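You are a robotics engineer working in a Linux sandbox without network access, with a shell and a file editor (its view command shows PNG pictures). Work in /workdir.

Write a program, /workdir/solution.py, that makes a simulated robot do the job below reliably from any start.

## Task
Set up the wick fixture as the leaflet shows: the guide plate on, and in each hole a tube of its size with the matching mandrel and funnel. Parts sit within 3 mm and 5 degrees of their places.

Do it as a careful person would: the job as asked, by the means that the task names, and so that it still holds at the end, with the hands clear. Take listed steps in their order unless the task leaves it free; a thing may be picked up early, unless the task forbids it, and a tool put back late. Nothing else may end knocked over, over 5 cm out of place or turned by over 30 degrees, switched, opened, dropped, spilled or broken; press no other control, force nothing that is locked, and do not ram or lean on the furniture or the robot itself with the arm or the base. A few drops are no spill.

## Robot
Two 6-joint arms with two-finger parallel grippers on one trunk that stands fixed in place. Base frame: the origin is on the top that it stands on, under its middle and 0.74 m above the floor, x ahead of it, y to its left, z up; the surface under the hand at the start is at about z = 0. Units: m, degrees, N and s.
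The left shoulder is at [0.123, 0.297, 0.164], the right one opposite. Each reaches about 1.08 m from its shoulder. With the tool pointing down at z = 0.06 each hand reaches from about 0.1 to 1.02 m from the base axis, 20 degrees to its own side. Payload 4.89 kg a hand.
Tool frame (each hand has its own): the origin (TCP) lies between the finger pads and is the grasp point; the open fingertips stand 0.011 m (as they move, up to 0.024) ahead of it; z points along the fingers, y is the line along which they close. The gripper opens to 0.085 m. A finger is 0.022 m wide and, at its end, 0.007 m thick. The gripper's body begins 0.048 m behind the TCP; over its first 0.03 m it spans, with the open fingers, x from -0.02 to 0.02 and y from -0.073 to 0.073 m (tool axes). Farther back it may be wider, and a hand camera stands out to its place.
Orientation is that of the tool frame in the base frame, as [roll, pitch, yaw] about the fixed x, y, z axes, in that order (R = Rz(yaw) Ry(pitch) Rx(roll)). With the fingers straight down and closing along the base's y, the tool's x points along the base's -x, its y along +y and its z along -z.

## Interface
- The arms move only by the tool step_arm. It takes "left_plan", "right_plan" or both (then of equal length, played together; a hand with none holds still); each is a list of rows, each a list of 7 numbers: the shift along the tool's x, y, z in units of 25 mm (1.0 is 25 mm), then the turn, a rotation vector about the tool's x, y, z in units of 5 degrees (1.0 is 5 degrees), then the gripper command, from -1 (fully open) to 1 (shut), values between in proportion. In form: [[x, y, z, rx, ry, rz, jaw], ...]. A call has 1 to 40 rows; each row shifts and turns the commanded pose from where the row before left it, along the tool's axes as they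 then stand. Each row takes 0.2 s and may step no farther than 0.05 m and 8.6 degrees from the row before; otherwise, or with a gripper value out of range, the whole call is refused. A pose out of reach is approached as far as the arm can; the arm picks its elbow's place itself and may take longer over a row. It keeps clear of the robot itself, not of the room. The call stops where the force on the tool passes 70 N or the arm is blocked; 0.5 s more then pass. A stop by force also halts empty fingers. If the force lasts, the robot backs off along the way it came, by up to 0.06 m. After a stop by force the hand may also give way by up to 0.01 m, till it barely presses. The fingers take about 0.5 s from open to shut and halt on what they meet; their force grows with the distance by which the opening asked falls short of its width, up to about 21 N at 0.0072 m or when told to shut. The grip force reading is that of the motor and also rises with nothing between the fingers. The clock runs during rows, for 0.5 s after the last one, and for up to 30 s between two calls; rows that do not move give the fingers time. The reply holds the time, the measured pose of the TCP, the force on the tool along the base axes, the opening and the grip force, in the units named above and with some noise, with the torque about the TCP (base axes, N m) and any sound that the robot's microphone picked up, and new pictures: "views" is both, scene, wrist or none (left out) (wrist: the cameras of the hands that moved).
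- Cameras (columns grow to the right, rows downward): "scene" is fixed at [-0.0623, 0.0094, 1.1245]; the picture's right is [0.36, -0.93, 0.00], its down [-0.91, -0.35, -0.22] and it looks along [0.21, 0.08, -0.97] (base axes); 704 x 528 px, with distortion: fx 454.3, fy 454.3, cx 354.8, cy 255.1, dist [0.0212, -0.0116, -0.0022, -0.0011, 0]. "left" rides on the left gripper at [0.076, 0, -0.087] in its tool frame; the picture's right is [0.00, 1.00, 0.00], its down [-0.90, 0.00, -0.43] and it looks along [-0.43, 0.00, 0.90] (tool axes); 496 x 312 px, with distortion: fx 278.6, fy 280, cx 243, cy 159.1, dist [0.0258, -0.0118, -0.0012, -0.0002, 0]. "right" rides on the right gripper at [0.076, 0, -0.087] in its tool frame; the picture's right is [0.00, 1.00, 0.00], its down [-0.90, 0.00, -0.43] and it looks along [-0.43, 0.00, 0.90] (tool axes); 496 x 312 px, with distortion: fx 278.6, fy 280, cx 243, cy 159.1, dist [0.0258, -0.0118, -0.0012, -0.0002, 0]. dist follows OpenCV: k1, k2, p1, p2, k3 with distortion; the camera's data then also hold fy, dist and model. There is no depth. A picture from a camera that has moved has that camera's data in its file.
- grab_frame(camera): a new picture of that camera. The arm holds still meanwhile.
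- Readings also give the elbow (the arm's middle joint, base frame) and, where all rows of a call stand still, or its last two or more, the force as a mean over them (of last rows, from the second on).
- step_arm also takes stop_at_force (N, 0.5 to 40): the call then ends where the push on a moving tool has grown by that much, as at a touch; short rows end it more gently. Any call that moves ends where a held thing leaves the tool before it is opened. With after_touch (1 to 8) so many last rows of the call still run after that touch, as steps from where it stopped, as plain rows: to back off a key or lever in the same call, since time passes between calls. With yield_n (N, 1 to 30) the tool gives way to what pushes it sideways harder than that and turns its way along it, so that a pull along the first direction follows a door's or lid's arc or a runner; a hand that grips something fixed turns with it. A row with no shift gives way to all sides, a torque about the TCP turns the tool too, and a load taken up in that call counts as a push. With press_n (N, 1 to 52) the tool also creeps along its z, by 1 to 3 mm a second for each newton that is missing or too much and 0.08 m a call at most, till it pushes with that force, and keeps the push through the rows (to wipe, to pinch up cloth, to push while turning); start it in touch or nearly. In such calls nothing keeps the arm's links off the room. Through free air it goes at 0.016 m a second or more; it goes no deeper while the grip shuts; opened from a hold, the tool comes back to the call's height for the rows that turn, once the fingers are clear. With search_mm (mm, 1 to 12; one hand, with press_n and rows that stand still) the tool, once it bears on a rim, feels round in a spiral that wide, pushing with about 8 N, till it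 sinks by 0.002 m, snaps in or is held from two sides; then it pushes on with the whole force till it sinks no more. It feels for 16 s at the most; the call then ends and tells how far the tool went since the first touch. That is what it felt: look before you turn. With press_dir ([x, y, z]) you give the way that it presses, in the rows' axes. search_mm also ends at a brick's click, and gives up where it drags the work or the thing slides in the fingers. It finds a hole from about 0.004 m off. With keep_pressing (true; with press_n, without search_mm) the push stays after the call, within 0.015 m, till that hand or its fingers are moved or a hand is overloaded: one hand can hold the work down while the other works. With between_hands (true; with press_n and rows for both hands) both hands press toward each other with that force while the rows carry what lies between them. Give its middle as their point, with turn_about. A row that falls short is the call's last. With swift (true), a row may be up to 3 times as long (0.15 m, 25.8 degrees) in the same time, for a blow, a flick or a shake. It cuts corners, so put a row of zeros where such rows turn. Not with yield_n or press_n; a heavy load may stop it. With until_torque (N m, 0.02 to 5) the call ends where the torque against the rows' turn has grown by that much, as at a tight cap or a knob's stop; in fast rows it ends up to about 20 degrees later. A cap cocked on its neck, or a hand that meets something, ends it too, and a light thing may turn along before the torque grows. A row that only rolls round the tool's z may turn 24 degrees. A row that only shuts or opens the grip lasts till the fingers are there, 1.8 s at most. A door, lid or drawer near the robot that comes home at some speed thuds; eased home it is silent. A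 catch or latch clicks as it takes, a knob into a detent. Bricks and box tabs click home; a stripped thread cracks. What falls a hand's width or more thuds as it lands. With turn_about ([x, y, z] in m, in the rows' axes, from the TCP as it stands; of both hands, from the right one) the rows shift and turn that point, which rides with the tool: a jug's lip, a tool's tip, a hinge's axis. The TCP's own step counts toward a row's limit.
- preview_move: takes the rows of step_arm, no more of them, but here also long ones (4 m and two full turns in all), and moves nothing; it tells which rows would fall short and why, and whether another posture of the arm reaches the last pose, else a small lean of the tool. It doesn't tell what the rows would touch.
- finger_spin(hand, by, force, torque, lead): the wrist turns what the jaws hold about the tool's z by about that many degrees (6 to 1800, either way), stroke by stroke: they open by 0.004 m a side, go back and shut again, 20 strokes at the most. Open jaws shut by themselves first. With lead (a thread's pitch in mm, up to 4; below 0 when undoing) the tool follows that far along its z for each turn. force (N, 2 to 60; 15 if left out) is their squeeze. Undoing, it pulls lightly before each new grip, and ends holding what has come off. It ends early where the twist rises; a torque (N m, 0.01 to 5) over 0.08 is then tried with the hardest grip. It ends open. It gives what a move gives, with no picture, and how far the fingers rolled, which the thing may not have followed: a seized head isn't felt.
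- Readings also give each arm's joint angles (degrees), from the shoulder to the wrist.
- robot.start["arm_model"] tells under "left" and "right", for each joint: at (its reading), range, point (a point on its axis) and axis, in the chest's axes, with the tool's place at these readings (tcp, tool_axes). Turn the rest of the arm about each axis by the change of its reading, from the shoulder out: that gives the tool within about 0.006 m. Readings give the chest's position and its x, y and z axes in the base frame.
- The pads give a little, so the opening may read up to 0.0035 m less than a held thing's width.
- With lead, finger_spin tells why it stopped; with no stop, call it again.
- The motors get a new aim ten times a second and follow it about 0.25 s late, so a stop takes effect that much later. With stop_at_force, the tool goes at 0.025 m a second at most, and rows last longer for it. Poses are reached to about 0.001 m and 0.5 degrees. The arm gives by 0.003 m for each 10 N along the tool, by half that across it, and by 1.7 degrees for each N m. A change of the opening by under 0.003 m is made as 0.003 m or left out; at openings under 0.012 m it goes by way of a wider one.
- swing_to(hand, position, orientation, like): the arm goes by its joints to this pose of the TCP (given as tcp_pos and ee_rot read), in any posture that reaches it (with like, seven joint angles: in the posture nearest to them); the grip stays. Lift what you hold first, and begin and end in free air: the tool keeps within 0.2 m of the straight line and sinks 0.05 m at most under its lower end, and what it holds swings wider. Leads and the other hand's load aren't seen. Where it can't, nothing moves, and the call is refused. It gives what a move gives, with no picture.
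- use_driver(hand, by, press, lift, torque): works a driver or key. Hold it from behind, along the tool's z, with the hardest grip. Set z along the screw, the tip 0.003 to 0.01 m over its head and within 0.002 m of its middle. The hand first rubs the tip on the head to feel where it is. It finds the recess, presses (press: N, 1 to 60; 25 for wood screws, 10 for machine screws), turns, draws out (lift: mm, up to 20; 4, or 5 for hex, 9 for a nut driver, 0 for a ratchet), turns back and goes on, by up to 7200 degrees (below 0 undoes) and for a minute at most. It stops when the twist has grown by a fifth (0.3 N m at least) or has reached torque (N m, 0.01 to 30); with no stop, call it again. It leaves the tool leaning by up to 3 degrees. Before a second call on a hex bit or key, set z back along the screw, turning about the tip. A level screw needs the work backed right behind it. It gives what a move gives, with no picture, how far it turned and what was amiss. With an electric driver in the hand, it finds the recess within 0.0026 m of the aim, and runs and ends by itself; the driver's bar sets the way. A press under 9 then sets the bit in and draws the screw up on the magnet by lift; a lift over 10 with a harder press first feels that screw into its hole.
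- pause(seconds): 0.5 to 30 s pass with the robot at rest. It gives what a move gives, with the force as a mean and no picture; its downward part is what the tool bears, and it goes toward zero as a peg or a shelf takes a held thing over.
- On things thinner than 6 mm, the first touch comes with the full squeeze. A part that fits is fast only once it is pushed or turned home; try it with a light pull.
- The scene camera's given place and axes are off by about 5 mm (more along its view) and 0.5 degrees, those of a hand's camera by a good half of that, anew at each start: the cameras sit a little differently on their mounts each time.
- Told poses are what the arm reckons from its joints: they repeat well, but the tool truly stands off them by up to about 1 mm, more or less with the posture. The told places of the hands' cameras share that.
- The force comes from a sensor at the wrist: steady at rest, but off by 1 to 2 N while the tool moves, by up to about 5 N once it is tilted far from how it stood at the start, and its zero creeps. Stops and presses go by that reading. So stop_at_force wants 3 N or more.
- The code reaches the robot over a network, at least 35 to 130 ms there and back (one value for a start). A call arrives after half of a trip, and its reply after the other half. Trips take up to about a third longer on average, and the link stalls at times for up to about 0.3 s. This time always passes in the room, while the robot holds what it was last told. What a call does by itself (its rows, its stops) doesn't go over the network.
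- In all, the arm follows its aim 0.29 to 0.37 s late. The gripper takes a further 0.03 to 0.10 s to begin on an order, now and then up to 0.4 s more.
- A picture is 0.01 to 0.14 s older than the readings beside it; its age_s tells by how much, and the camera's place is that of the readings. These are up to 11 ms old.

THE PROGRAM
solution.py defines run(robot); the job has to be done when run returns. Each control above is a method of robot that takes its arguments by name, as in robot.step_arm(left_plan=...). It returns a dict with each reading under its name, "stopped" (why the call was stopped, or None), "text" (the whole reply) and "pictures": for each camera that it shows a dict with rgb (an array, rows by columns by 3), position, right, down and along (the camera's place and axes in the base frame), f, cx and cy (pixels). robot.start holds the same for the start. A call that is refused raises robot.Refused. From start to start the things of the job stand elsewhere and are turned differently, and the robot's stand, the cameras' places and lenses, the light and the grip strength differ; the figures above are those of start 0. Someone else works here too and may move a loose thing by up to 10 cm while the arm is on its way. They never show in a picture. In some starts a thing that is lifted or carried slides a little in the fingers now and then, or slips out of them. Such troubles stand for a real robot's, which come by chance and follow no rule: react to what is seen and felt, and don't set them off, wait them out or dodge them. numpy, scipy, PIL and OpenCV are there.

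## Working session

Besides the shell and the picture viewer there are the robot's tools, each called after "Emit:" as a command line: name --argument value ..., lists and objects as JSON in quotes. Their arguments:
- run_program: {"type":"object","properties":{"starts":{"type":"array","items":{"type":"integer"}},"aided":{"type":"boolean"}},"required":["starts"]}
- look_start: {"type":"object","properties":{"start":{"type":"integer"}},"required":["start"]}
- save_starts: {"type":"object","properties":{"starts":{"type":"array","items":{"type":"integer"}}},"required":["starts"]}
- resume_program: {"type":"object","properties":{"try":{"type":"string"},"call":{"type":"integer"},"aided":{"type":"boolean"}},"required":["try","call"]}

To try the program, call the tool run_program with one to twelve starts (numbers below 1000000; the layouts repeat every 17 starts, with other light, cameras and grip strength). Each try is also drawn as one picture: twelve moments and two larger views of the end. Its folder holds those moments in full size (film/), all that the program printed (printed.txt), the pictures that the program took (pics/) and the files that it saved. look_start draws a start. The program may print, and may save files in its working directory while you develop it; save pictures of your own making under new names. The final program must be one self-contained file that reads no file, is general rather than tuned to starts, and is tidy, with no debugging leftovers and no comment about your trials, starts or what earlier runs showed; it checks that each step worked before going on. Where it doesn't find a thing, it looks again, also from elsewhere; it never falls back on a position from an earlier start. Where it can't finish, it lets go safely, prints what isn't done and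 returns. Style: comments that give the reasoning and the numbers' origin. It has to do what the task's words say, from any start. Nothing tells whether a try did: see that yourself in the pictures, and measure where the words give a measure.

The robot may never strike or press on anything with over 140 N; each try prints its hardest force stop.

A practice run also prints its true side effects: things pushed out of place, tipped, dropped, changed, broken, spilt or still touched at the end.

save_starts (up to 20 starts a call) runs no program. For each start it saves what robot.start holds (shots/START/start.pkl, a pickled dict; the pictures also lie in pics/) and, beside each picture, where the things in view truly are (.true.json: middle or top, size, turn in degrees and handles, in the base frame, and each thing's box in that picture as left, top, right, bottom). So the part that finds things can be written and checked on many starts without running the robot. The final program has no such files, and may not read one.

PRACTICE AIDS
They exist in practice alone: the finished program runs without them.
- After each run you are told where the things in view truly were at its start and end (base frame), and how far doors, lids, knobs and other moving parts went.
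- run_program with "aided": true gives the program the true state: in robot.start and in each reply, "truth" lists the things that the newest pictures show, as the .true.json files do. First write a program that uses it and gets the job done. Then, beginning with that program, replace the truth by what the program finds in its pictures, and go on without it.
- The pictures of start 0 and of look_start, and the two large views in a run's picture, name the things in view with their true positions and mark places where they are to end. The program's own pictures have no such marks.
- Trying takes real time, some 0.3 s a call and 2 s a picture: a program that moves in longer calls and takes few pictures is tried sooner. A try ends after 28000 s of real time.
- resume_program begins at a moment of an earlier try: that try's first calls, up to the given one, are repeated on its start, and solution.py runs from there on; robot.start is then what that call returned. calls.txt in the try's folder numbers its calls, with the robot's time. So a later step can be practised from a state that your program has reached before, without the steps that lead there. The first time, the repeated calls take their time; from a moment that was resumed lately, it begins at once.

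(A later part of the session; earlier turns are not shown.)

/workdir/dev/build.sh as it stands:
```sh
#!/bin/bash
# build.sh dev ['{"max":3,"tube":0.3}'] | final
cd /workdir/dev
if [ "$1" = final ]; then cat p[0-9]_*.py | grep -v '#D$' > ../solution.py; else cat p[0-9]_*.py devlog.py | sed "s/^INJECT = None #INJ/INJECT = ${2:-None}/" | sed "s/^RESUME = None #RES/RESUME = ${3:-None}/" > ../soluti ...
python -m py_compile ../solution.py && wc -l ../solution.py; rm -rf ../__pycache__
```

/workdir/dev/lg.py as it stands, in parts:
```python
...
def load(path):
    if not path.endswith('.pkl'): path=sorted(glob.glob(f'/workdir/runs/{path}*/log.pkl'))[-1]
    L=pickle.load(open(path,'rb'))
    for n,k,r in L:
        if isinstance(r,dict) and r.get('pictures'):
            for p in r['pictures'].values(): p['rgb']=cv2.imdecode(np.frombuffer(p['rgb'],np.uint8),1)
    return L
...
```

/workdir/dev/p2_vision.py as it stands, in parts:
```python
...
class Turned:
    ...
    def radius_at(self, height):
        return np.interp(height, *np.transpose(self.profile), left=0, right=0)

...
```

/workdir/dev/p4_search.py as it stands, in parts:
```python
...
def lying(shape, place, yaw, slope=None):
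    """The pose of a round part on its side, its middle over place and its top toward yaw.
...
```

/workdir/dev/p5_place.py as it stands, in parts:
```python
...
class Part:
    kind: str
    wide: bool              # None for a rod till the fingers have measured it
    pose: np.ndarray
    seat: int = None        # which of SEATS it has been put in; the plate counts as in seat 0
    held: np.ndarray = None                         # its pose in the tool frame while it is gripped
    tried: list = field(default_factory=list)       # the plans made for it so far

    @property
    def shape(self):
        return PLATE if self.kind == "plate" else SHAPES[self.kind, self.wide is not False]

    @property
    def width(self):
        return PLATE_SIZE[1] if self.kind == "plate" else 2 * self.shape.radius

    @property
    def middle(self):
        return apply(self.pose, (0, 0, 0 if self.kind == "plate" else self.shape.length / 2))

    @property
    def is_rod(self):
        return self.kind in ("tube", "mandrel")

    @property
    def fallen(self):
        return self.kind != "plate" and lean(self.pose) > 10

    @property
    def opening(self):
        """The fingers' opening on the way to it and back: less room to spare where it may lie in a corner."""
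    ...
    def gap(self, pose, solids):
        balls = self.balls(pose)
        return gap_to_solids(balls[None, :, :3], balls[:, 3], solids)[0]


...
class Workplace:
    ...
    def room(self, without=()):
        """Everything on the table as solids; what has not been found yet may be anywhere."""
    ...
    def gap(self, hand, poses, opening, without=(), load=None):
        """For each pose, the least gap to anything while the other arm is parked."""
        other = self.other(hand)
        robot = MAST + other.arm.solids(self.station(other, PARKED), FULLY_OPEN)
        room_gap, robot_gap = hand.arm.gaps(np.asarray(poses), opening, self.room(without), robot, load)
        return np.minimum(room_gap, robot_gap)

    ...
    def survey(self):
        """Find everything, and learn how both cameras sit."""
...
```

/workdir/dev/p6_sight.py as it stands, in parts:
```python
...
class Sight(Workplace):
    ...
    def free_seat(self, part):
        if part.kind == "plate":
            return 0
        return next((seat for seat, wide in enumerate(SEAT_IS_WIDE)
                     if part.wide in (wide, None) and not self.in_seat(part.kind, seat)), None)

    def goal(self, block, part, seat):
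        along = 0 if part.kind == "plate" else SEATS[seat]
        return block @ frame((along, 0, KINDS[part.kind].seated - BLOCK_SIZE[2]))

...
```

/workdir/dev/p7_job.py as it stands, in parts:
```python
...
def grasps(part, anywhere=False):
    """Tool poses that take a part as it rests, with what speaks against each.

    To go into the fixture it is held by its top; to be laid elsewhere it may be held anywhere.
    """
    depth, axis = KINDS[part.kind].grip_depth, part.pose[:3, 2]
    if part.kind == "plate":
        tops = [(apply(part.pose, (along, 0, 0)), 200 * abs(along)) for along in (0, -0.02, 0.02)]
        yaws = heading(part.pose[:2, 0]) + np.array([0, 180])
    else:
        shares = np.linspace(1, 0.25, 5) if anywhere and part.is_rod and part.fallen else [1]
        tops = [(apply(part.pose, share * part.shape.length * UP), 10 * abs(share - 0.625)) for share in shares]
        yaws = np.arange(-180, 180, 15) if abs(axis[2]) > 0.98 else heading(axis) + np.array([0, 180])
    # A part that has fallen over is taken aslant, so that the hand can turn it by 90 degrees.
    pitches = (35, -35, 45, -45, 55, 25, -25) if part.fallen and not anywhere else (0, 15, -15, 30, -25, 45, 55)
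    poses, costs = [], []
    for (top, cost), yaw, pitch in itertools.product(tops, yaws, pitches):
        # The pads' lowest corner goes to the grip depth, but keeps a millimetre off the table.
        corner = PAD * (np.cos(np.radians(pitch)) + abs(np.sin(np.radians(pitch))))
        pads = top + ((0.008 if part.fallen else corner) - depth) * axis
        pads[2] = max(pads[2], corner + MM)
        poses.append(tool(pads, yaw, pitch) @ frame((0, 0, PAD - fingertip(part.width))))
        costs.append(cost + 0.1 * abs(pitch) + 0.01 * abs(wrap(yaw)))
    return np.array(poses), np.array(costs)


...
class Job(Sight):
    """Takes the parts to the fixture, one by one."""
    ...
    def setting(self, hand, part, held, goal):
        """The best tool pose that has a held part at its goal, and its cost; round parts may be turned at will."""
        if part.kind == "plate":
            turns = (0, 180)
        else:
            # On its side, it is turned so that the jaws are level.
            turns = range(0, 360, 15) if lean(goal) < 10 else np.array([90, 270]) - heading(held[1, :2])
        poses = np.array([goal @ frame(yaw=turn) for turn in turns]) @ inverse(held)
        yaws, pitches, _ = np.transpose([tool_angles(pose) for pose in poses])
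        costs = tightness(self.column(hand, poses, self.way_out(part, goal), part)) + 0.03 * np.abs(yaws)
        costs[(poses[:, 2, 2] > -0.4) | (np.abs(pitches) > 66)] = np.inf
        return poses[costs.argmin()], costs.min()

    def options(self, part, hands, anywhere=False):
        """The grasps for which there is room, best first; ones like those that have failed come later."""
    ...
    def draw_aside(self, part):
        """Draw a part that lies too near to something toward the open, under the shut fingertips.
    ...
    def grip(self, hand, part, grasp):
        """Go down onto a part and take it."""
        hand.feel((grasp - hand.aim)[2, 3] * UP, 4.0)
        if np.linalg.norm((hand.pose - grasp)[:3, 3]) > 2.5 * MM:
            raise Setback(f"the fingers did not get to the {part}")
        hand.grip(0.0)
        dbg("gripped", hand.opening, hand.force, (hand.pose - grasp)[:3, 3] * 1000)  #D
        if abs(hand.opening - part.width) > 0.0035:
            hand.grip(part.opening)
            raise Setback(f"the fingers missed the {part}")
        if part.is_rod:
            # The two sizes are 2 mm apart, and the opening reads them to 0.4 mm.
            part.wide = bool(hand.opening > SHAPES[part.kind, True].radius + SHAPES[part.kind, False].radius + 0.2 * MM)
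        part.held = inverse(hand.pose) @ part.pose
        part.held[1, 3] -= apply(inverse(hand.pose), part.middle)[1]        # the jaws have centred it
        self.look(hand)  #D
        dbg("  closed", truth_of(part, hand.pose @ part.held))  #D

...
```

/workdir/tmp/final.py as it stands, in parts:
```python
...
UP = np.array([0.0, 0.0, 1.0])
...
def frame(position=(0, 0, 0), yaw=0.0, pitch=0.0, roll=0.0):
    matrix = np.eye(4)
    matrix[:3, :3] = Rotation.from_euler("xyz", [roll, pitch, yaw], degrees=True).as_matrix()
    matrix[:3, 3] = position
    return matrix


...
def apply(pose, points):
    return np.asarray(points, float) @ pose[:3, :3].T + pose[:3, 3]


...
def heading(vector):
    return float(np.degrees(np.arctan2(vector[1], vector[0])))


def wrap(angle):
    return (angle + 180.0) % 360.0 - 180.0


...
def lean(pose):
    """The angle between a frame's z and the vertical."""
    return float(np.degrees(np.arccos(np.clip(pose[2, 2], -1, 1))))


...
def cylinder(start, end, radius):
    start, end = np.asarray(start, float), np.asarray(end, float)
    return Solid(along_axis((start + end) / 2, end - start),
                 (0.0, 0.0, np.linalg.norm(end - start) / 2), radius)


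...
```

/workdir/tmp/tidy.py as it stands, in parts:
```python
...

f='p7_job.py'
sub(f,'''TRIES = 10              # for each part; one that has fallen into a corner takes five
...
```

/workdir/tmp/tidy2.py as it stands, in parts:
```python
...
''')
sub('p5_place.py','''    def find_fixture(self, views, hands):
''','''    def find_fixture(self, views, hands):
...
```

Emit:
run_program --starts '[71,72,73,74,75,76,77,78,79,80,81,82]' --aided false

```text
start 71: the program ran to its end; ended at 716 s after 497 calls; force stops 0; side effects: none; picture: runs/034_start71/film.png
truly, at the start (base frame, m): guide plate middle [0.053, 0.216, 0.005], turned 62.0 degrees; wide copper tube middle [0.35, 0.222, 0.06], turned -90.0 degrees; thick mandrel middle [0.35, -0.293, 0.068], turned -90.0 degrees; wide funnel middle [0.382, -0.162, 0.016], turned -44.0 degrees; narrow copper tube middle [0.35, 0.267, 0.06], turned -90.0 degrees; thin mandrel middle [0.35, -0.384, 0.068], turned -90.0 degrees; narrow copper tube middle [0.35, 0.132, 0.06], turned -90.0 degrees; thin mandrel middle [0.351, -0.428, 0.068], turned -90.0 degrees; narrow funnel middle [0.04, -0.181, 0.016], turned -19.0 degrees; wide copper tube middle [0.35, 0.177, 0.06], turned -90.0 degrees; thick mandrel middle [0.35, -0.338, 0.068], turned -90.0 degrees; wide funnel middle [0.159, -0.06, 0.016], turned 175.0 degrees; wick leaflet middle [0.533, 0.01, 0.133], turned -90.0 degrees
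truly, at the end (base frame, m): guide plate middle [0.29, -0.08, 0.067], turned 90.0 degrees; wide copper tube middle [0.29, -0.013, 0.063], turned -45.0 degrees; thick mandrel middle [0.291, -0.013, 0.083], turned -105.0 degrees; wide funnel middle [0.29, -0.147, 0.124], turned -28.0 degrees; narrow copper tube middle [0.29, -0.058, 0.063], turned -45.0 degrees; thin mandrel middle [0.29, -0.058, 0.083], turned -65.0 degrees; narrow funnel middle [0.29, -0.058, 0.124], turned 13.0 degrees; narrow copper tube middle [0.29, -0.103, 0.063], turned -135.0 degrees; thin mandrel middle [0.29, -0.103, 0.083], turned -120.0 degrees; narrow funnel middle [0.29, -0.103, 0.124], turned 41.0 degrees; wide copper tube middle [0.29, -0.147, 0.063], turned -91.0 degrees; thick mandrel middle [0.29, -0.148, 0.083], turned -61.0 degrees; wide funnel middle [0.291, -0.013, 0.124], turned 132.0 degrees
plate: stopped in row 1 (left hand): the held thing left the tool; the commanded pose is now the measured one
wide mandrel: the wide mandrel has slipped out
The fixture is set up.

start 72: the program ran to its end; ended at 666 s after 457 calls; force stops 0; side effects: none; picture: runs/034_start72/film.png
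truly, at the start (base frame, m): guide plate middle [0.209, 0.321, 0.005], turned -83.0 degrees; wide copper tube middle [0.35, 0.372, 0.06], turned -90.0 degrees; thick mandrel middle [0.35, -0.143, 0.068], turned -90.0 degrees; wide funnel middle [0.264, -0.258, 0.016], turned -156.0 degrees; narrow copper tube middle [0.35, 0.417, 0.06], turned -90.0 degrees; thin mandrel middle [0.35, -0.234, 0.068], turned -90.0 degrees; narrow copper tube middle [0.35, 0.282, 0.06], turned -90.0 degrees; thin mandrel middle [0.351, -0.278, 0.068], turned -90.0 degrees; narrow funnel middle [0.31, -0.362, 0.016], turned 70.0 degrees; wide copper tube middle [0.35, 0.327, 0.06], turned -90.0 degrees; thick mandrel middle [0.35, -0.188, 0.068], turned -90.0 degrees; wide funnel middle [0.215, 0.013, 0.016], turned 120.0 degrees; wick leaflet middle [0.518, 0.079, 0.133], turned -95.0 degrees
truly, at the end (base frame, m): guide plate middle [0.29, 0.07, 0.067], turned -90.0 degrees; wide copper tube middle [0.29, 0.138, 0.063], turned -135.0 degrees; thick mandrel middle [0.29, 0.138, 0.083], turned -90.0 degrees; wide funnel middle [0.289, 0.002, 0.124], turned -100.0 degrees; narrow copper tube middle [0.29, 0.093, 0.063], turned -135.0 degrees; thin mandrel middle [0.29, 0.093, 0.083], turned -60.0 degrees; narrow funnel middle [0.289, 0.047, 0.124], turned 122.0 degrees; narrow copper tube middle [0.29, 0.047, 0.063], turned -135.0 degrees; thin mandrel middle [0.289, 0.047, 0.083], turned -59.0 degrees; narrow funnel middle [0.29, 0.092, 0.124], turned 130.0 degrees; wide copper tube middle [0.29, 0.003, 0.063], turned 16.0 degrees; thick mandrel middle [0.289, 0.002, 0.083], turned -44.0 degrees; wide funnel middle [0.29, 0.138, 0.124], turned 164.0 degrees
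The fixture is set up.

start 73: the program ran to its end; ended at 639 s after 450 calls; force stops 0; side effects: none; picture: runs/034_start73/film.png
truly, at the start (base frame, m): guide plate middle [0.49, 0.275, 0.005], turned 67.0 degrees; wide copper tube middle [0.4, 0.222, 0.06], turned -90.0 degrees; thick mandrel middle [0.4, -0.293, 0.068], turned -90.0 degrees; wide funnel middle [0.515, -0.442, 0.016], turned 10.0 degrees; narrow copper tube middle [0.4, 0.267, 0.06], turned -90.0 degrees; thin mandrel middle [0.4, -0.384, 0.068], turned -90.0 degrees; narrow copper tube middle [0.4, 0.132, 0.06], turned -90.0 degrees; thin mandrel middle [0.401, -0.429, 0.068], turned -90.0 degrees; narrow funnel middle [0.303, -0.309, 0.016], turned 162.0 degrees; wide copper tube middle [0.4, 0.177, 0.06], turned -90.0 degrees; thick mandrel middle [0.4, -0.338, 0.068], turned -90.0 degrees; wide funnel middle [0.41, 0.014, 0.016], turned 40.0 degrees; wick leaflet middle [0.576, -0.099, 0.133], turned -86.0 degrees
truly, at the end (base frame, m): guide plate middle [0.34, -0.08, 0.067], turned -90.0 degrees; wide copper tube middle [0.34, -0.013, 0.063], turned -45.0 degrees; thick mandrel middle [0.34, -0.013, 0.083], turned -90.0 degrees; wide funnel middle [0.34, -0.148, 0.124], turned 53.0 degrees; narrow copper tube middle [0.34, -0.058, 0.063], turned -135.0 degrees; thin mandrel middle [0.34, -0.058, 0.083], turned -104.0 degrees; narrow funnel middle [0.34, -0.102, 0.124], turned -45.0 degrees; narrow copper tube middle [0.34, -0.103, 0.063], turned -135.0 degrees; thin mandrel middle [0.34, -0.103, 0.083], turned -105.0 degrees; narrow funnel middle [0.34, -0.058, 0.124], turned -138.0 degrees; wide copper tube middle [0.34, -0.148, 0.063],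 turned -91.0 degrees; thick mandrel middle [0.339, -0.148, 0.082], turned -105.0 degrees; wide funnel middle [0.339, -0.013, 0.124], turned 100.0 degrees
The fixture is set up.

start 74: the program ran to its end; ended at 609 s after 456 calls; force stops 0; side effects: none; picture: runs/034_start74/film.png
truly, at the start (base frame, m): guide plate middle [0.188, 0.098, 0.005], turned -97.0 degrees; wide copper tube middle [0.35, 0.273, 0.06], turned -90.0 degrees; thick mandrel middle [0.35, -0.242, 0.068], turned -90.0 degrees; wide funnel middle [0.127, -0.104, 0.016], turned -38.0 degrees; narrow copper tube middle [0.35, 0.317, 0.06], turned -90.0 degrees; thin mandrel middle [0.35, -0.334, 0.068], turned -90.0 degrees; narrow funnel middle [0.196, -0.096, 0.016], turned -33.0 degrees; narrow copper tube middle [0.35, 0.182, 0.06], turned -90.0 degrees; thin mandrel middle [0.351, -0.378, 0.068], turned -90.0 degrees; narrow funnel middle [0.249, -0.223, 0.016], turned -24.0 degrees; wide copper tube middle [0.35, 0.228, 0.06], turned -90.0 degrees; thick mandrel middle [0.35, -0.287, 0.068], turned -90.0 degrees; wide funnel middle [0.106, 0.009, 0.016], turned -107.0 degrees; wick leaflet middle [0.503, -0.071, 0.133], turned -96.0 degrees; starter kit leaflet middle [0.851, -0.55, 0.133], turned 90.0 degrees
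truly, at the end (base frame, m): guide plate middle [0.29, -0.03, 0.067], turned -90.0 degrees; wide copper tube middle [0.29, 0.038, 0.063], turned -135.0 degrees; thick mandrel middle [0.29, 0.038, 0.082], turned -90.0 degrees; wide funnel middle [0.29, 0.038, 0.124], turned -81.0 degrees; narrow copper tube middle [0.29, -0.007, 0.063], turned -138.0 degrees; thin mandrel middle [0.289, -0.007, 0.083], turned -120.0 degrees; narrow funnel middle [0.29, -0.007, 0.124], turned -94.0 degrees; narrow copper tube middle [0.29, -0.052, 0.063], turned -135.0 degrees; thin mandrel middle [0.29, -0.051, 0.083], turned -120.0 degrees; narrow funnel middle [0.29, -0.052, 0.124], turned -87.0 degrees; wide copper tube middle [0.29, -0.098, 0.063], turned 0.0 degrees; thick mandrel middle [0.29, -0.097, 0.082], turned -60.0 degrees; wide funnel middle [0.29, -0.098, 0.124], turned -138.0 degrees
The fixture is set up.

start 75: the program ran to its end; ended at 635 s after 453 calls; force stops 0; side effects: none; picture: runs/034_start75/film.png
truly, at the start (base frame, m): guide plate middle [0.142, 0.224, 0.005], turned 165.0 degrees; wide copper tube middle [0.4, 0.323, 0.06], turned -90.0 degrees; thick mandrel middle [0.4, -0.192, 0.068], turned -90.0 degrees; wide funnel middle [0.319, -0.234, 0.016], turned -177.0 degrees; narrow copper tube middle [0.4, 0.367, 0.06], turned -90.0 degrees; thin mandrel middle [0.4, -0.284, 0.068], turned -90.0 degrees; narrow funnel middle [0.401, -0.009, 0.016], turned 65.0 degrees; narrow copper tube middle [0.4, 0.232, 0.06], turned -90.0 degrees; thin mandrel middle [0.401, -0.328, 0.068], turned -90.0 degrees; narrow funnel middle [0.416, -0.443, 0.016], turned 32.0 degrees; wide copper tube middle [0.4, 0.278, 0.06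], turned -90.0 degrees; thick mandrel middle [0.4, -0.237, 0.068], turned -90.0 degrees; wide funnel middle [0.108, -0.04, 0.016], turned -141.0 degrees; wick leaflet middle [0.55, 0.129, 0.133], turned -87.0 degrees; starter kit leaflet middle [0.901, -0.5, 0.133], turned 90.0 degrees
truly, at the end (base frame, m): guide plate middle [0.34, 0.02, 0.067], turned -90.0 degrees; wide copper tube middle [0.34, 0.087, 0.063], turned -45.0 degrees; thick mandrel middle [0.341, 0.088, 0.083], turned -90.0 degrees; wide funnel middle [0.341, 0.088, 0.124], turned -134.0 degrees; narrow copper tube middle [0.34, 0.042, 0.063], turned -46.0 degrees; thin mandrel middle [0.341, 0.042, 0.083], turned -91.0 degrees; narrow funnel middle [0.34, 0.042, 0.124], turned 0.0 degrees; narrow copper tube middle [0.34, -0.003, 0.063], turned -135.0 degrees; thin mandrel middle [0.34, -0.003, 0.083], turned -90.0 degrees; narrow funnel middle [0.34, -0.003, 0.124], turned -24.0 degrees; wide copper tube middle [0.34, -0.048, 0.063], turned 0.0 degrees; thick mandrel middle [0.34, -0.047, 0.082], turned -90.0 degrees; wide funnel middle [0.34, -0.047, 0.124], turned -98.0 degrees
The fixture is set up.

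start 76: the program ran to its end; ended at 996 s after 688 calls; force stops 0; side effects: none; picture: runs/034_start76/film.png
truly, at the start (base frame, m): guide plate middle [0.141, 0.161, 0.005], turned 91.0 degrees; wide copper tube middle [0.4, 0.272, 0.06], turned -90.0 degrees; thick mandrel middle [0.4, -0.243, 0.068], turned -90.0 degrees; wide funnel middle [0.414, -0.11, 0.016], turned -82.0 degrees; narrow copper tube middle [0.4, 0.317, 0.06], turned -90.0 degrees; thin mandrel middle [0.4, -0.334, 0.068], turned -90.0 degrees; narrow funnel middle [0.285, 0.163, 0.016], turned 98.0 degrees; narrow copper tube middle [0.4, 0.182, 0.06], turned -90.0 degrees; thin mandrel middle [0.401, -0.379, 0.068], turned -90.0 degrees; narrow funnel middle [0.243, -0.067, 0.016], turned -57.0 degrees; wide copper tube middle [0.4, 0.227, 0.06], turned -90.0 degrees; thick mandrel middle [0.4, -0.288, 0.068], turned -90.0 degrees; wide funnel middle [0.417, 0.029, 0.016], turned 84.0 degrees; wick leaflet middle [0.574, -0.082, 0.133], turned -96.0 degrees
truly, at the end (base frame, m): guide plate middle [0.34, -0.03, 0.067], turned -90.0 degrees; wide copper tube middle [0.34, 0.037, 0.063], turned -45.0 degrees; thick mandrel middle [0.34, 0.037, 0.082], turned -90.0 degrees; wide funnel middle [0.34, -0.098, 0.124], turned 147.0 degrees; narrow copper tube middle [0.34, -0.007, 0.063], turned -30.0 degrees; thin mandrel middle [0.339, -0.007, 0.083], turned -60.0 degrees; narrow funnel middle [0.34, -0.007, 0.124], turned 39.0 degrees; narrow copper tube middle [0.34, -0.053, 0.063], turned -135.0 degrees; thin mandrel middle [0.34, -0.053, 0.083], turned -120.0 degrees; narrow funnel middle [0.34, -0.053, 0.124], turned -117.0 degrees; wide copper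 tube middle [0.34, -0.097, 0.063], turned 180.0 degrees; thick mandrel middle [0.339, -0.097, 0.082], turned -60.0 degrees; wide funnel middle [0.34, 0.037, 0.124], turned 84.0 degrees
plate: stopped in row 7 (left hand): the held thing left the tool; the commanded pose is now the measured one
wide funnel: stopped in row 6 (right hand): the held thing left the tool; the commanded pose is now the measured one
wide funnel: no hand can take the wide funnel where it is
wide funnel: no hand can take the wide funnel where it is
wide funnel: no hand can take the wide funnel where it is
The fixture is set up.

start 77: the program ran to its end; ended at 685 s after 448 calls; force stops 0; side effects: none; picture: runs/034_start77/film.png
truly, at the start (base frame, m): guide plate middle [0.05, 0.255, 0.005], turned -40.0 degrees; wide copper tube middle [0.25, 0.322, 0.06], turned -90.0 degrees; thick mandrel middle [0.25, -0.193, 0.068], turned -90.0 degrees; narrow copper tube middle [0.25, 0.367, 0.06], turned -90.0 degrees; thin mandrel middle [0.25, -0.284, 0.068], turned -90.0 degrees; narrow funnel middle [0.105, -0.039, 0.016], turned -125.0 degrees; narrow copper tube middle [0.25, 0.232, 0.06], turned -90.0 degrees; thin mandrel middle [0.251, -0.328, 0.068], turned -90.0 degrees; narrow funnel middle [0.323, -0.234, 0.016], turned -92.0 degrees; wide copper tube middle [0.25, 0.277, 0.06], turned -90.0 degrees; thick mandrel middle [0.25, -0.238, 0.068], turned -90.0 degrees; wide funnel middle [0.132, -0.151, 0.016], turned 161.0 degrees; starter kit leaflet middle [0.751, -0.5, 0.133], turned 90.0 degrees; wick leaflet middle [0.407, 0.117, 0.133], turned -91.0 degrees
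truly, at the end (base frame, m): guide plate middle [0.19, 0.02, 0.067], turned -90.0 degrees; wide copper tube middle [0.19, 0.087, 0.063], turned -45.0 degrees; thick mandrel middle [0.191, 0.088, 0.083], turned -97.0 degrees; wide funnel middle [0.19, -0.047, 0.124], turned -160.0 degrees; narrow copper tube middle [0.19, 0.042, 0.063], turned -15.0 degrees; thin mandrel middle [0.19, 0.042, 0.083], turned -60.0 degrees; narrow funnel middle [0.19, -0.003, 0.124], turned -19.0 degrees; narrow copper tube middle [0.19, -0.003, 0.063], turned -135.0 degrees; thin mandrel middle [0.19, -0.004, 0.083], turned -120.0 degrees; narrow funnel middle [0.19, 0.042, 0.124], turned -50.0 degrees; wide copper tube middle [0.19, -0.047, 0.063], turned -90.0 degrees; thick mandrel middle [0.191, -0.048, 0.082], turned -60.0 degrees; wide funnel middle [0.191, 0.088, 0.124], turned -155.0 degrees; starter kit leaflet middle [0.751, -0.5, 0.133], turned 90.0 degrees
The fixture is set up.

start 78: the program ran to its end; ended at 672 s after 476 calls; force stops 0; side effects: none; picture: runs/034_start78/film.png
truly, at the start (base frame, m): guide plate middle [0.333, 0.568, 0.005], turned -177.0 degrees; wide copper tube middle [0.4, 0.422, 0.06], turned -90.0 degrees; thick mandrel middle [0.4, -0.093, 0.068], turned -90.0 degrees; wide funnel middle [0.085, -0.038, 0.016], turned -29.0 degrees; narrow copper tube middle [0.4, 0.467, 0.06], turned -90.0 degrees; thin mandrel middle [0.4, -0.184, 0.068], turned -90.0 degrees; narrow funnel middle [0.418, 0.037, 0.016], turned 112.0 degrees; narrow copper tube middle [0.4, 0.332, 0.06], turned -90.0 degrees; thin mandrel middle [0.401, -0.229, 0.068], turned -90.0 degrees; narrow funnel middle [0.556, -0.138, 0.016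], turned 37.0 degrees; wide copper tube middle [0.4, 0.377, 0.06], turned -90.0 degrees; thick mandrel middle [0.4, -0.138, 0.068], turned -90.0 degrees; wide funnel middle [0.221, 0.186, 0.016], turned 86.0 degrees; wick leaflet middle [0.579, 0.107, 0.133], turned -90.0 degrees
truly, at the end (base frame, m): guide plate middle [0.34, 0.12, 0.067], turned 90.0 degrees; wide copper tube middle [0.34, 0.188, 0.063], turned -135.0 degrees; thick mandrel middle [0.341, 0.187, 0.083], turned -90.0 degrees; wide funnel middle [0.34, 0.053, 0.124], turned -59.0 degrees; narrow copper tube middle [0.34, 0.142, 0.063], turned -148.0 degrees; thin mandrel middle [0.339, 0.142, 0.083], turned -60.0 degrees; narrow funnel middle [0.34, 0.142, 0.124], turned 22.0 degrees; narrow copper tube middle [0.34, 0.097, 0.063], turned -135.0 degrees; thin mandrel middle [0.339, 0.097, 0.083], turned -60.0 degrees; narrow funnel middle [0.34, 0.097, 0.124], turned 23.0 degrees; wide copper tube middle [0.34, 0.052, 0.063], turned -92.0 degrees; thick mandrel middle [0.339, 0.052, 0.083], turned -75.0 degrees; wide funnel middle [0.341, 0.188, 0.124], turned 41.0 degrees
plate: stopped in row 4 (left hand): the held thing left the tool; the commanded pose is now the measured one
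The fixture is set up.

start 79: the program ran to its end; ended at 809 s after 580 calls; force stops 0; side effects: none; picture: runs/034_start79/film.png
truly, at the start (base frame, m): guide plate middle [0.111, 0.217, 0.005], turned 155.0 degrees; wide copper tube middle [0.35, 0.372, 0.06], turned -90.0 degrees; thick mandrel middle [0.35, -0.143, 0.068], turned -90.0 degrees; wide funnel middle [0.059, -0.067, 0.016], turned -110.0 degrees; narrow copper tube middle [0.35, 0.417, 0.06], turned -90.0 degrees; thin mandrel middle [0.35, -0.234, 0.068], turned -90.0 degrees; narrow funnel middle [0.238, -0.296, 0.016], turned 120.0 degrees; narrow copper tube middle [0.35, 0.282, 0.06], turned -90.0 degrees; thin mandrel middle [0.351, -0.278, 0.068], turned -90.0 degrees; narrow funnel middle [0.316, -0.371, 0.016], turned 6.0 degrees; wide copper tube middle [0.35, 0.327, 0.06], turned -90.0 degrees; thick mandrel middle [0.35, -0.188, 0.068], turned -90.0 degrees; wide funnel middle [0.358, -0.062, 0.016], turned -165.0 degrees; starter kit leaflet middle [0.851, -0.45, 0.133], turned 90.0 degrees
truly, at the end (base frame, m): guide plate middle [0.29, 0.07, 0.067], turned -90.0 degrees; wide copper tube middle [0.29, 0.137, 0.063], turned -45.0 degrees; thick mandrel middle [0.291, 0.137, 0.083], turned -90.0 degrees; wide funnel middle [-0.037, -0.079, 0.012], turned 63.0 degrees; narrow copper tube middle [0.29, 0.092, 0.063], turned -44.0 degrees; thin mandrel middle [0.289, 0.092, 0.083], turned -88.0 degrees; narrow funnel middle [0.29, 0.092, 0.124], turned 46.0 degrees; narrow copper tube middle [0.29, 0.047, 0.063], turned -135.0 degrees; thin mandrel middle [0.289, 0.046, 0.083], turned -90.0 degrees; narrow funnel middle [0.289, 0.047,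 0.124], turned -61.0 degrees; wide copper tube middle [0.29, 0.002, 0.063], turned -180.0 degrees; thick mandrel middle [0.289, 0.003, 0.083], turned -90.0 degrees; wide funnel middle [0.29, 0.002, 0.124], turned 150.0 degrees
wide funnel: stopped in row 9 (right hand): the held thing left the tool; the commanded pose is now the measured one
wide funnel: no hand can take the wide funnel where it is
wide funnel: no hand can take the wide funnel where it is
wide funnel: no hand can take the wide funnel where it is
wide funnel: no hand can take the wide funnel where it is
wide funnel: no hand can take the wide funnel where it is
wide funnel: no hand can take the wide funnel where it is
wide funnel: no hand can take the wide funnel where it is
wide funnel: no hand can take the wide funnel where it is
wide funnel: no hand can take the wide funnel where it is
Not in place: wide funnel

start 80: the program ran to its end; ended at 682 s after 480 calls; force stops 0; side effects: none; picture: runs/034_start80/film.png
truly, at the start (base frame, m): guide plate middle [0.13, 0.183, 0.005], turned -124.0 degrees; wide copper tube middle [0.35, 0.223, 0.06], turned -90.0 degrees; thick mandrel middle [0.35, -0.292, 0.068], turned -90.0 degrees; wide funnel middle [0.167, -0.167, 0.016], turned 126.0 degrees; narrow copper tube middle [0.35, 0.267, 0.06], turned -90.0 degrees; thin mandrel middle [0.35, -0.384, 0.068], turned -90.0 degrees; narrow funnel middle [0.234, -0.12, 0.016], turned 82.0 degrees; narrow copper tube middle [0.35, 0.132, 0.06], turned -90.0 degrees; thin mandrel middle [0.351, -0.428, 0.068], turned -90.0 degrees; narrow funnel middle [0.371, -0.207, 0.016], turned 164.0 degrees; wide copper tube middle [0.35, 0.178, 0.06], turned -90.0 degrees;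 thick mandrel middle [0.35, -0.337, 0.068], turned -90.0 degrees; wide funnel middle [0.158, -0.038, 0.016], turned -138.0 degrees; wick leaflet middle [0.544, -0.08, 0.133], turned -90.0 degrees; starter kit leaflet middle [0.851, -0.6, 0.133], turned 90.0 degrees
truly, at the end (base frame, m): guide plate middle [0.29, -0.08, 0.067], turned 90.0 degrees; wide copper tube middle [0.29, -0.012, 0.063], turned -45.0 degrees; thick mandrel middle [0.289, -0.012, 0.082], turned -90.0 degrees; wide funnel middle [0.29, -0.147, 0.124], turned 171.0 degrees; narrow copper tube middle [0.29, -0.057, 0.063], turned -46.0 degrees; thin mandrel middle [0.29, -0.058, 0.083], turned -121.0 degrees; narrow funnel middle [0.29, -0.058, 0.124], turned 19.0 degrees; narrow copper tube middle [0.29, -0.103, 0.063], turned -135.0 degrees; thin mandrel middle [0.289, -0.102, 0.083], turned -120.0 degrees; narrow funnel middle [0.29, -0.102, 0.124], turned 104.0 degrees; wide copper tube middle [0.29, -0.147, 0.063], turned 0.0 degrees; thick mandrel middle [0.29, -0.147, 0.082], turned -60.0 degrees; wide funnel middle [0.29, -0.012, 0.124], turned -100.0 degrees
The fixture is set up.

start 81: the program ran to its end; ended at 760 s after 522 calls; force stops 0; side effects: none; picture: runs/034_start81/film.png
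truly, at the start (base frame, m): guide plate middle [0.193, 0.368, 0.005], turned -72.0 degrees; wide copper tube middle [0.4, 0.372, 0.06], turned -90.0 degrees; thick mandrel middle [0.4, -0.143, 0.068], turned -90.0 degrees; wide funnel middle [0.291, -0.171, 0.016], turned 137.0 degrees; narrow copper tube middle [0.4, 0.417, 0.06], turned -90.0 degrees; thin mandrel middle [0.4, -0.234, 0.068], turned -90.0 degrees; narrow funnel middle [0.304, -0.282, 0.016], turned 140.0 degrees; narrow copper tube middle [0.4, 0.282, 0.06], turned -90.0 degrees; thin mandrel middle [0.401, -0.279, 0.068], turned -90.0 degrees; narrow funnel middle [0.228, -0.098, 0.016], turned 175.0 degrees; wide copper tube middle [0.4, 0.327, 0.06], turned -90.0 degrees; thick mandrel middle [0.4, -0.188, 0.068], turned -90.0 degrees; wide funnel middle [0.267, 0.056, 0.016], turned 45.0 degrees; wick leaflet middle [0.57, 0.052, 0.133], turned -84.0 degrees
truly, at the end (base frame, m): guide plate middle [0.34, 0.07, 0.067], turned 90.0 degrees; wide copper tube middle [0.34, 0.137, 0.063], turned -135.0 degrees; thick mandrel middle [0.34, 0.137, 0.082], turned -90.0 degrees; wide funnel middle [0.34, 0.002, 0.124], turned 93.0 degrees; narrow copper tube middle [0.34, 0.093, 0.063], turned -45.0 degrees; thin mandrel middle [0.34, 0.094, 0.083], turned -120.0 degrees; narrow funnel middle [0.34, 0.093, 0.124], turned 82.0 degrees; narrow copper tube middle [0.34, 0.048, 0.063], turned -135.0 degrees; thin mandrel middle [0.34, 0.049, 0.083], turned -119.0 degrees; narrow funnel middle [0.34, 0.048, 0.124], turned -123.0 degrees; wide copper tube middle [0.34, 0.002, 0.063], turned -180.0 degrees; thick mandrel middle [0.339, 0.002, 0.083], turned -60.0 degrees; wide funnel middle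 [0.34, 0.137, 0.124], turned 89.0 degrees
plate: the plate is not seen in the fingers
The fixture is set up.

start 82: the program ran to its end; ended at 685 s after 494 calls; force stops 0; side effects: none; picture: runs/034_start82/film.png
truly, at the start (base frame, m): guide plate middle [0.198, 0.422, 0.005], turned -122.0 degrees; wide copper tube middle [0.35, 0.372, 0.06], turned -90.0 degrees; thick mandrel middle [0.35, -0.143, 0.068], turned -90.0 degrees; wide funnel middle [0.272, -0.162, 0.016], turned 19.0 degrees; narrow copper tube middle [0.35, 0.417, 0.06], turned -90.0 degrees; thin mandrel middle [0.35, -0.234, 0.068], turned -90.0 degrees; narrow copper tube middle [0.35, 0.282, 0.06], turned -90.0 degrees; thin mandrel middle [0.351, -0.278, 0.068], turned -90.0 degrees; narrow funnel middle [0.19, -0.231, 0.016], turned -153.0 degrees; wide copper tube middle [0.35, 0.327, 0.06], turned -90.0 degrees; thick mandrel middle [0.35, -0.188, 0.068], turned -90.0 degrees; wide funnel middle [0.137, 0.087, 0.016], turned 119.0 degrees; starter kit leaflet middle [0.851, -0.45, 0.133], turned 90.0 degrees; wick leaflet middle [0.54, 0.017, 0.133], turned -90.0 degrees
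truly, at the end (base frame, m): guide plate middle [0.29, 0.07, 0.067], turned -90.0 degrees; wide copper tube middle [0.291, 0.138, 0.063], turned -45.0 degrees; thick mandrel middle [0.291, 0.138, 0.083], turned -90.0 degrees; wide funnel middle [0.291, 0.138, 0.124], turned 64.0 degrees; narrow copper tube middle [0.291, 0.093, 0.063], turned -45.0 degrees; thin mandrel middle [0.291, 0.094, 0.083], turned -120.0 degrees; narrow funnel middle [0.29, 0.046, 0.124], turned -12.0 degrees; narrow copper tube middle [0.29, 0.047, 0.063], turned -135.0 degrees; thin mandrel middle [0.29, 0.047, 0.083], turned -120.0 degrees; narrow funnel middle [0.29, 0.093, 0.124], turned -91.0 degrees; wide copper tube middle [0.29, 0.003, 0.063], turned -90.0 degrees; thick mandrel middle [0.29, 0.004, 0.083], turned -120.0 degrees; wide funnel middle [0.29, 0.003, 0.124], turned 164.0 degrees
plate: the left arm finds no clear way
plate: the left arm finds no clear way
The fixture is set up.
```

View /workdir/runs/034_start79/film.png

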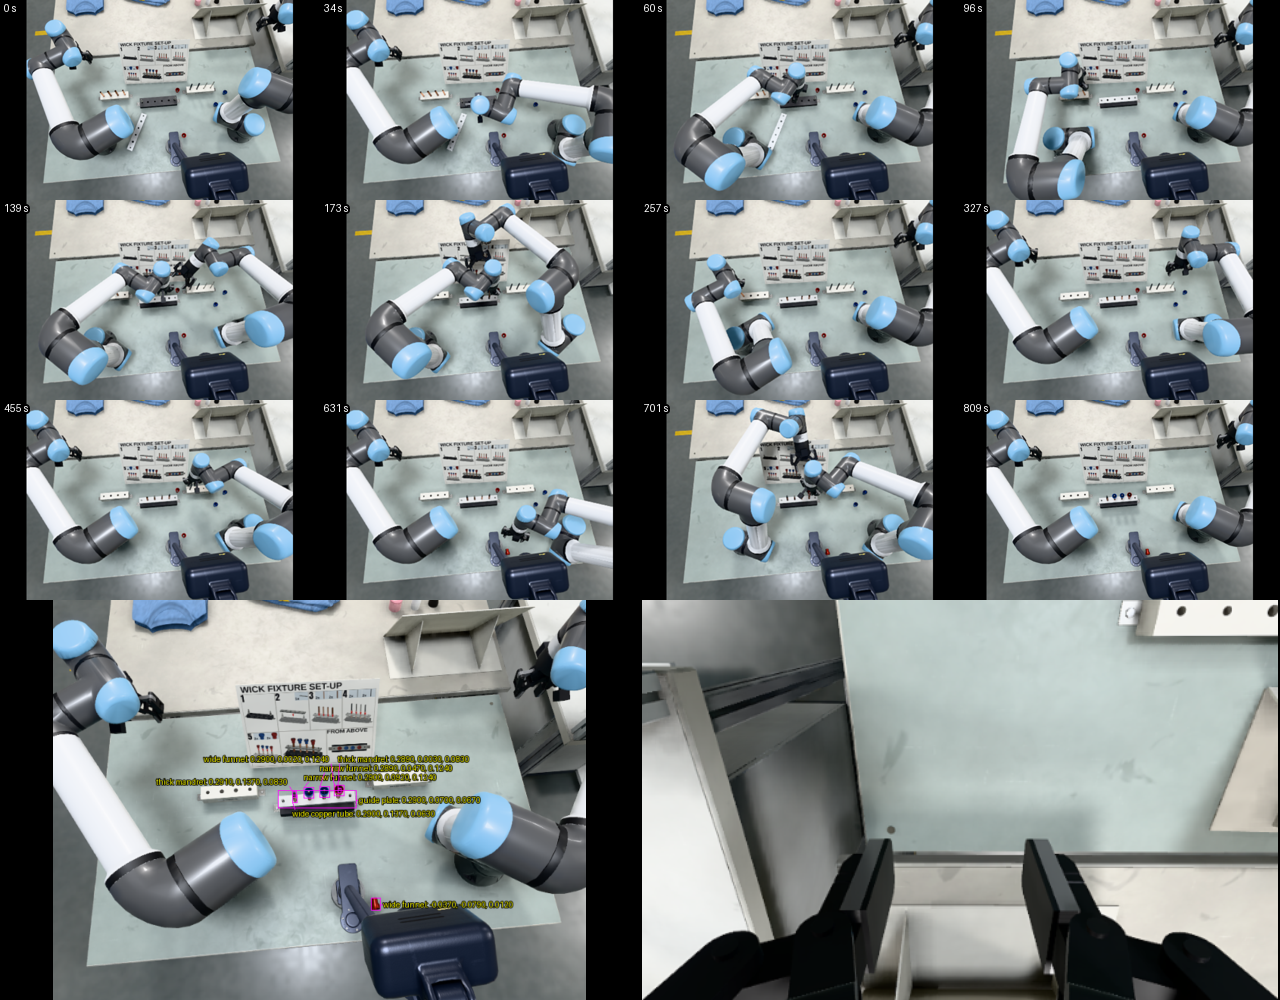

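```bash
cd /workdir; md5sum solution.py runs/034_start79/solution.py; cp solution.py tmp/final_034.py; ls runs/034_start79/pics | tail -12; tail -75 runs/034_start79/calls.txt | cut -c1-110 | awk 'NR%3==0'
```

```text
e9a2e7ccaf5c5cb345f1f862a80d726a  solution.py
e9a2e7ccaf5c5cb345f1f862a80d726a  runs/034_start79/solution.py
606_right.json
606_right.png
616_left.json
616_left.png
619_left.json
619_left.png
620_right.json
620_right.png
627_left.json
627_left.png
628_right.json
628_right.png
508 698.5 s step_arm
511 700.7 s step_arm
514 706.7 s step_arm
517 707.9 s preview_move
520 714.5 s preview_move
523 718.1 s grab_frame
526 720.5 s grab_frame
529 725.5 s step_arm
532 731.4 s step_arm
535 737.6 s step_arm
538 739.9 s step_arm
541 742.2 s step_arm
544 748.2 s step_arm
547 749.3 s preview_move
550 757.8 s step_arm
553 759.5 s preview_move
556 762.1 s step_arm
559 767.4 s step_arm
562 771.5 s preview_move
565 777.0 s preview_move
568 784.4 s grab_frame
571 795.9 s step_arm
574 799.6 s step_arm
577 800.4 s preview_move
580 808.7 s step_arm
```

```bash
cd /workdir; awk '$2>520 && $2<690' runs/034_start79/calls.txt | awk '{printf "%s:%s:%s ", $1, $2, substr($4,1,1)} END{print ""}' | fold -w 200; cat > tmp/t79.py <<'E'
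import sys; sys.path.insert(0,'/workdir/tmp')
import importlib.util, numpy as np, pickle
spec=importlib.util.spec_from_file_location('S','/workdir/tmp/final_034.py'); S=importlib.util.module_from_spec(spec); sys.modules['S']=S; spec.loader.exec_module(S)
st=pickle.load(open('/workdir/shots/11/start.pkl','rb'))
class R: start=st; Refused=Exception
j=S.Job(R()); print([h.arm.base for h in j.hands])
E
python tmp/t79.py
```

```text
366:521.4:s 367:521.5:g 368:521.8:p 369:525.5:s 370:525.6:p 371:529.4:s 372:530.5:s 373:532.0:s 374:532.0:g 375:532.4:p 376:539.5:s 377:539.6:g 378:539.9:p 379:542.2:s 380:542.3:g 381:543.6:p 382:547.
3:s 383:547.4:p 384:549.3:s 385:549.4:g 386:549.6:p 387:551.3:s 388:551.4:g 389:551.5:p 390:554.1:s 391:554.1:g 392:554.3:p 393:556.0:s 394:556.1:g 395:556.2:p 396:559.0:s 397:559.0:p 398:560.9:s 399:
561.0:g 400:561.2:p 401:562.9:s 402:563.0:g 403:563.1:p 404:565.6:s 405:565.7:g 406:565.9:p 407:567.6:s 408:567.7:g 409:568.3:p 410:577.0:s 411:579.1:s 412:579.2:g 413:579.4:p 414:583.1:s 415:583.2:g 
416:583.5:p 417:586.0:s 418:586.0:g 419:587.9:p 420:590.2:s 421:590.3:g 422:590.6:p 423:592.9:s 424:593.0:g 425:593.2:p 426:596.7:s 427:596.8:g 428:598.6:p 429:601.0:s 430:601.0:g 431:601.3:p 432:603.
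6:s 433:603.7:g 434:604.0:p 435:607.5:s 436:607.6:g 437:609.4:p 438:611.7:s 439:611.8:g 440:612.1:p 441:614.4:s 442:614.5:g 443:614.7:p 444:618.2:s 445:618.3:g 446:620.1:p 447:622.4:s 448:622.5:g 449:
622.8:p 450:625.1:s 451:625.1:g 452:625.4:p 453:628.9:s 454:629.0:g 455:630.7:p 456:633.0:s 457:633.1:g 458:633.4:p 459:635.7:s 460:635.7:g 461:636.0:p 462:639.5:s 463:639.6:g 464:641.5:p 465:643.8:s 
466:643.9:g 467:644.1:p 468:646.4:s 469:646.5:g 470:646.8:p 471:650.3:s 472:650.3:g 473:652.1:p 474:654.4:s 475:654.5:g 476:654.7:p 477:657.0:s 478:657.1:g 479:657.4:p 480:660.9:s 481:661.0:g 482:662.
8:p 483:665.1:s 484:665.1:g 485:665.4:p 486:667.9:s 487:668.0:g 488:668.2:p 489:671.7:s 490:671.8:g 491:673.5:p 492:679.2:s 493:680.3:s 494:680.4:g 495:680.7:p 496:682.0:s 497:682.1:g 498:683.4:s 499:
685.5:s 500:686.6:s 501:688.5:s 502:688.7:p 
[array([0.06, 0.42, 0.  ]), array([ 0.06, -0.42,  0.  ])]
```

```bash
cd /workdir/dev; nproc; cat > dead.py <<'E'
"""map of where a fallen part can be taken: python dead.py RUN kind"""
import sys, types, glob, pickle, numpy as np, cv2, warnings, os
from multiprocessing import Pool
warnings.filterwarnings('ignore')
S=types.ModuleType('S'); sys.modules['S']=S
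src=''.join(l for f in sorted(glob.glob('/workdir/dev/p[0-9]_*.py')) for l in open(f) if not l.rstrip().endswith('#D'))
exec(compile(src,'sol','exec'),S.__dict__)
def job_of(name,kind):
    L=pickle.load(open(f'/workdir/runs/{name}/log.pkl','rb'))[:110]
    for _,_,r in L:
        for p in (r.get('pictures') or {}).values(): p['rgb']=cv2.imdecode(np.frombuffer(p['rgb'],np.uint8),1)
    class Replay:
        Refused=KeyError; start=L[0][2]; i=0
        def __getattr__(s,n):
            def call(**kw):
                s.i+=1; assert L[s.i][0]==n; return L[s.i][2]
            return call
    job=S.Job(Replay()); job.survey()
    for k in S.KINDS:
        P=[p for p in job.parts if p.kind==k]
        if k==kind: P[0].wide=True; return job,P[0]
        for p,w in zip(P,[None] if k=='plate' else S.SEAT_IS_WIDE):
            p.wide=w; p.seat=job.free_seat(p); p.pose=job.goal(job.block,p,p.seat)
class Stroke(Exception): pass
def cell(a):
    x,y=a; out=[]
    solids=job.room([part])+[S.cylinder((0,0,0),(0,0,.042),.04)]+[S.cylinder(h.arm.base,h.arm.base+S.UP,.075) for h in job.hands]
    for yaw in (10,55,100,145,190,235,280,325):
        part.pose=S.frame((x,y,.01),yaw) if part.kind=='plate' else S.lying(part.shape,(x,y),yaw)
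        if part.gap(part.pose,solids)<0: continue
        n=0
        while not job.options(part,job.hands,anywhere=True):
            before=part.pose; n+=1
            try: job.draw_aside(part)
            except S.Setback: pass
            if part.pose is before or n>7: n=99; break
        out.append(n)
    if not out: return ' '
    d=sum(n==99 for n in out)
    return str(min(9,round(9*d/len(out)))) if d else 's' if max(out) else '.'
if __name__=='__main__':
    job,part=job_of(sys.argv[1],sys.argv[2])
    job.call=job.go=lambda *a:None
    for h in job.hands: h.grip=h.feel=h.wipe=lambda *a:None
    xs=np.arange(.63,-.19,-.03); ys=np.arange(.63,-.58,-.03)
    with Pool(os.cpu_count()) as p: r=p.map(cell,[(x,y) for x in xs for y in ys],8)
    for i,x in enumerate(xs): print(f'{x:5.2f}',''.join(r[i*len(ys):(i+1)*len(ys)]))
E
time OMP_NUM_THREADS=1 OPENBLAS_NUM_THREADS=1 timeout 560 python dead.py 033_start62 funnel
```

```text
2
 0.63 ..........18               ss...........s
 0.60 ..........s7               s.............
 0.57 ..........s7               s.............
 0.54 ..........s7               s.............
 0.51 ..........s7               s.............
 0.48 ..........s4               s.............
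 0.45 ...........2               ..............
 0.42 ...........12s1ssss       2..............
 0.39 ......ssssssss........1134sssssss........
 0.36 .....s       s.sssssss1         sss......
 0.33 .....s       ss         s       s  s.....
 0.30 ......s143sssss         sssssssss  s.....
 0.27 .............ss         ......1s134......
 0.24 ......1......sssssssssss......  4.11.1.s.
 0.21 .....22.122....ssssss.........6 62122212.
 0.18 ....1244321...................2311443343.
 0.15 ..11279 9821...................2279 9821.
 0.12 ..228     722.......sss........18     71.
 0.09 ..139     9421.....s4721......139     961
 0.06 ...6       4.......28984s....124       43
 0.03 .1469     931.....s6   3s....1149     932
-0.00 s2448     822.....s8   8s......17     832
-0.03 s444699 97322.....s7   81......1289 99742
-0.06 244467966431......s79996.......2226886663
-0.09 44447884441.......s47963.......1223764674
-0.12 4444477441.........s3431.........22664777
-0.15 444467742.............s..........s2447777
-0.18 44447771s.........................ss47777
real	8m16.137s
user	15m51.175s
sys	0m0.673s
```

```bash
cd /workdir; cat > tmp/ed1.py <<'E'
def sub(f, old, new):
    p='/workdir/dev/'+f; s=open(p).read()
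    assert s.count(old)==1, (f, s.count(old), old[:70])
    open(p,'w').write(s.replace(old,new))
f='p5_place.py'
sub(f,'''    @property
    def opening(self):
        """The fingers' opening on the way to it and back: less room to spare where it may lie in a corner."""
        return self.width + 2 * (0.005 if self.fallen else 0.009)
''','''    @property
    def is_lump(self):
        """A funnel on its side is about as long as it is wide, so the jaws can take it from any direction."""
        return self.kind == "funnel" and abs(self.pose[2, 2]) < 0.98

    @property
    def span(self):
        """The most that it can measure between the jaws: for a lump, from its rim aslant to its socket."""
        return np.hypot(self.shape.length, self.shape.radius + self.shape.radius_at(0)) if self.is_lump else self.width

    @property
    def opening(self):
        """The fingers' opening on the way to it and back: less room to spare where it may lie in a corner."""
        return self.span + 2 * (0.005 if self.fallen else 0.009)
''')
f='p7_job.py'
sub(f,'''        yaws = heading(part.pose[:2, 0]) + np.array([0, 180])
    else:
        shares = np.linspace(1, 0.25, 5) if anywhere and part.is_rod and part.fallen else [1]
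        tops = [(apply(part.pose, share * part.shape.length * UP), 10 * abs(share - 0.625)) for share in shares]
        yaws = np.arange(-180, 180, 15) if abs(axis[2]) > 0.98 else heading(axis) + np.array([0, 180])
''','''        yaws = heading(part.pose[:2, 0]) + np.array([0, 180])
    elif anywhere and part.is_lump:
        tops = [(apply(part.pose, 0.75 * part.shape.length * UP), 0)]
        yaws = heading(axis) + np.arange(-180, 180, 15)
    else:
        shares = np.linspace(1, 0.25, 5) if anywhere and part.is_rod and part.fallen else [1]
        tops = [(apply(part.pose, share * part.shape.length * UP), 10 * abs(share - 0.625)) for share in shares]
        yaws = np.arange(-180, 180, 15) if abs(axis[2]) > 0.98 else heading(axis) + np.array([0, 180])
''')
sub(f,'''        costs.append(cost + 0.1 * abs(pitch) + 0.01 * abs(wrap(yaw)))
''','''        # Flat on the pads it is held more surely than by two corners.
        by_corners = part.is_lump * abs(np.sin(2 * np.radians(yaw - heading(axis))))
        costs.append(cost + 4 * by_corners + 0.1 * abs(pitch) + 0.01 * abs(wrap(yaw)))
''')
sub(f,'''            turns = (0, 180)
        else:
            # On its side, it is turned so that the jaws are level.
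            turns = range(0, 360, 15) if lean(goal) < 10 else np.array([90, 270]) - heading(held[1, :2])
''','''            turns = (0, 180)
        elif lean(goal) < 10:
            turns = range(0, 360, 15)
        else:
            # On its side, it is turned so that the jaws are level: for a lump, as it lay.
            turns = (0,) if part.is_lump else np.array([90, 270]) - heading(held[1, :2])
''')
sub(f,'''        if abs(hand.opening - part.width) > 0.0035:
''','''        if not part.width - 0.0035 < hand.opening < part.span + 0.0035:
''')
E
python tmp/ed1.py; cd dev; sed -i 's/for yaw in (10,55,100,145,190,235,280,325)/for yaw in (10,100+45*(round(x*33.3)%2),190+45*(round(y*33.3)%2))/; s/xs=np.arange(.63,-.19,-.03)/xs=np.arange(.45,-.16,-.03)/' dead.py;  time OMP_NUM_THREADS=1 OPENBLAS_NUM_THREADS=1 timeout 560 python dead.py 033_start62 funnel
```

```text
 0.45 ............               ..............
 0.42 ..................        ...............
 0.39 ........ssss.............................
 0.36 ......       ..........         .........
 0.33 ......       ..         .       .  ......
 0.30 ...............         .........  ......
 0.27 ...............         .................
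 0.24 ..............................  .........
 0.21 ............................... .........
 0.18 .........................................
 0.15 ......9 9.........................9 9....
 0.12 .....     .......................     ...
 0.09 ....9     9.....................9     9..
 0.06 ....       ..........96.........       ..
 0.03 ....9     9........s   3........9     9..
 0.00 .....     .........9   9.........     ...
-0.03 .....99 9...........   ...........9 99...
-0.06 ....................999..................
-0.09 .....................9...................
-0.12 .........................................
-0.15 .........................................
real	3m23.772s
user	6m30.876s
sys	0m0.555s
```

```bash
cd /workdir/dev; sed -i 's/xs=np.arange(.45,-.16,-.03)/xs=np.arange(.48,-.04,-.03)/' dead.py; time OMP_NUM_THREADS=1 OPENBLAS_NUM_THREADS=1 timeout 570 python dead.py 033_start62 mandrel
```

```text
 0.48 ...........s               ..............
 0.45 ............               ..............
 0.42 .............            ................
 0.39 .......     . . . . .    .      .........
 0.36 ......       ........   .       . .......
 0.33 .......      ..         .       .........
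 0.30 .........s.s...         .....s. .  ......
 0.27 ...............         ....... .........
 0.24 ................ssssss......... .........
 0.21 ............... . . . ......... .........
 0.18 ....................................433..
 0.15 ......  9 ........................  . ...
 0.12 .....     .......................     ...
 0.09 ....4     9......................     9..
 0.06 ....9     9..........9s .......49     94.
 0.03 ...39     4.........    ........9     463
-0.00 ...64     .........s   9.........     963
-0.03 .6694 .  943.......s   .......... 9  .463
real	1m38.419s
user	2m58.657s
sys	0m0.419s
```

```bash
cd /workdir; dev/build.sh dev
```

```text
2096 ../solution.py
```

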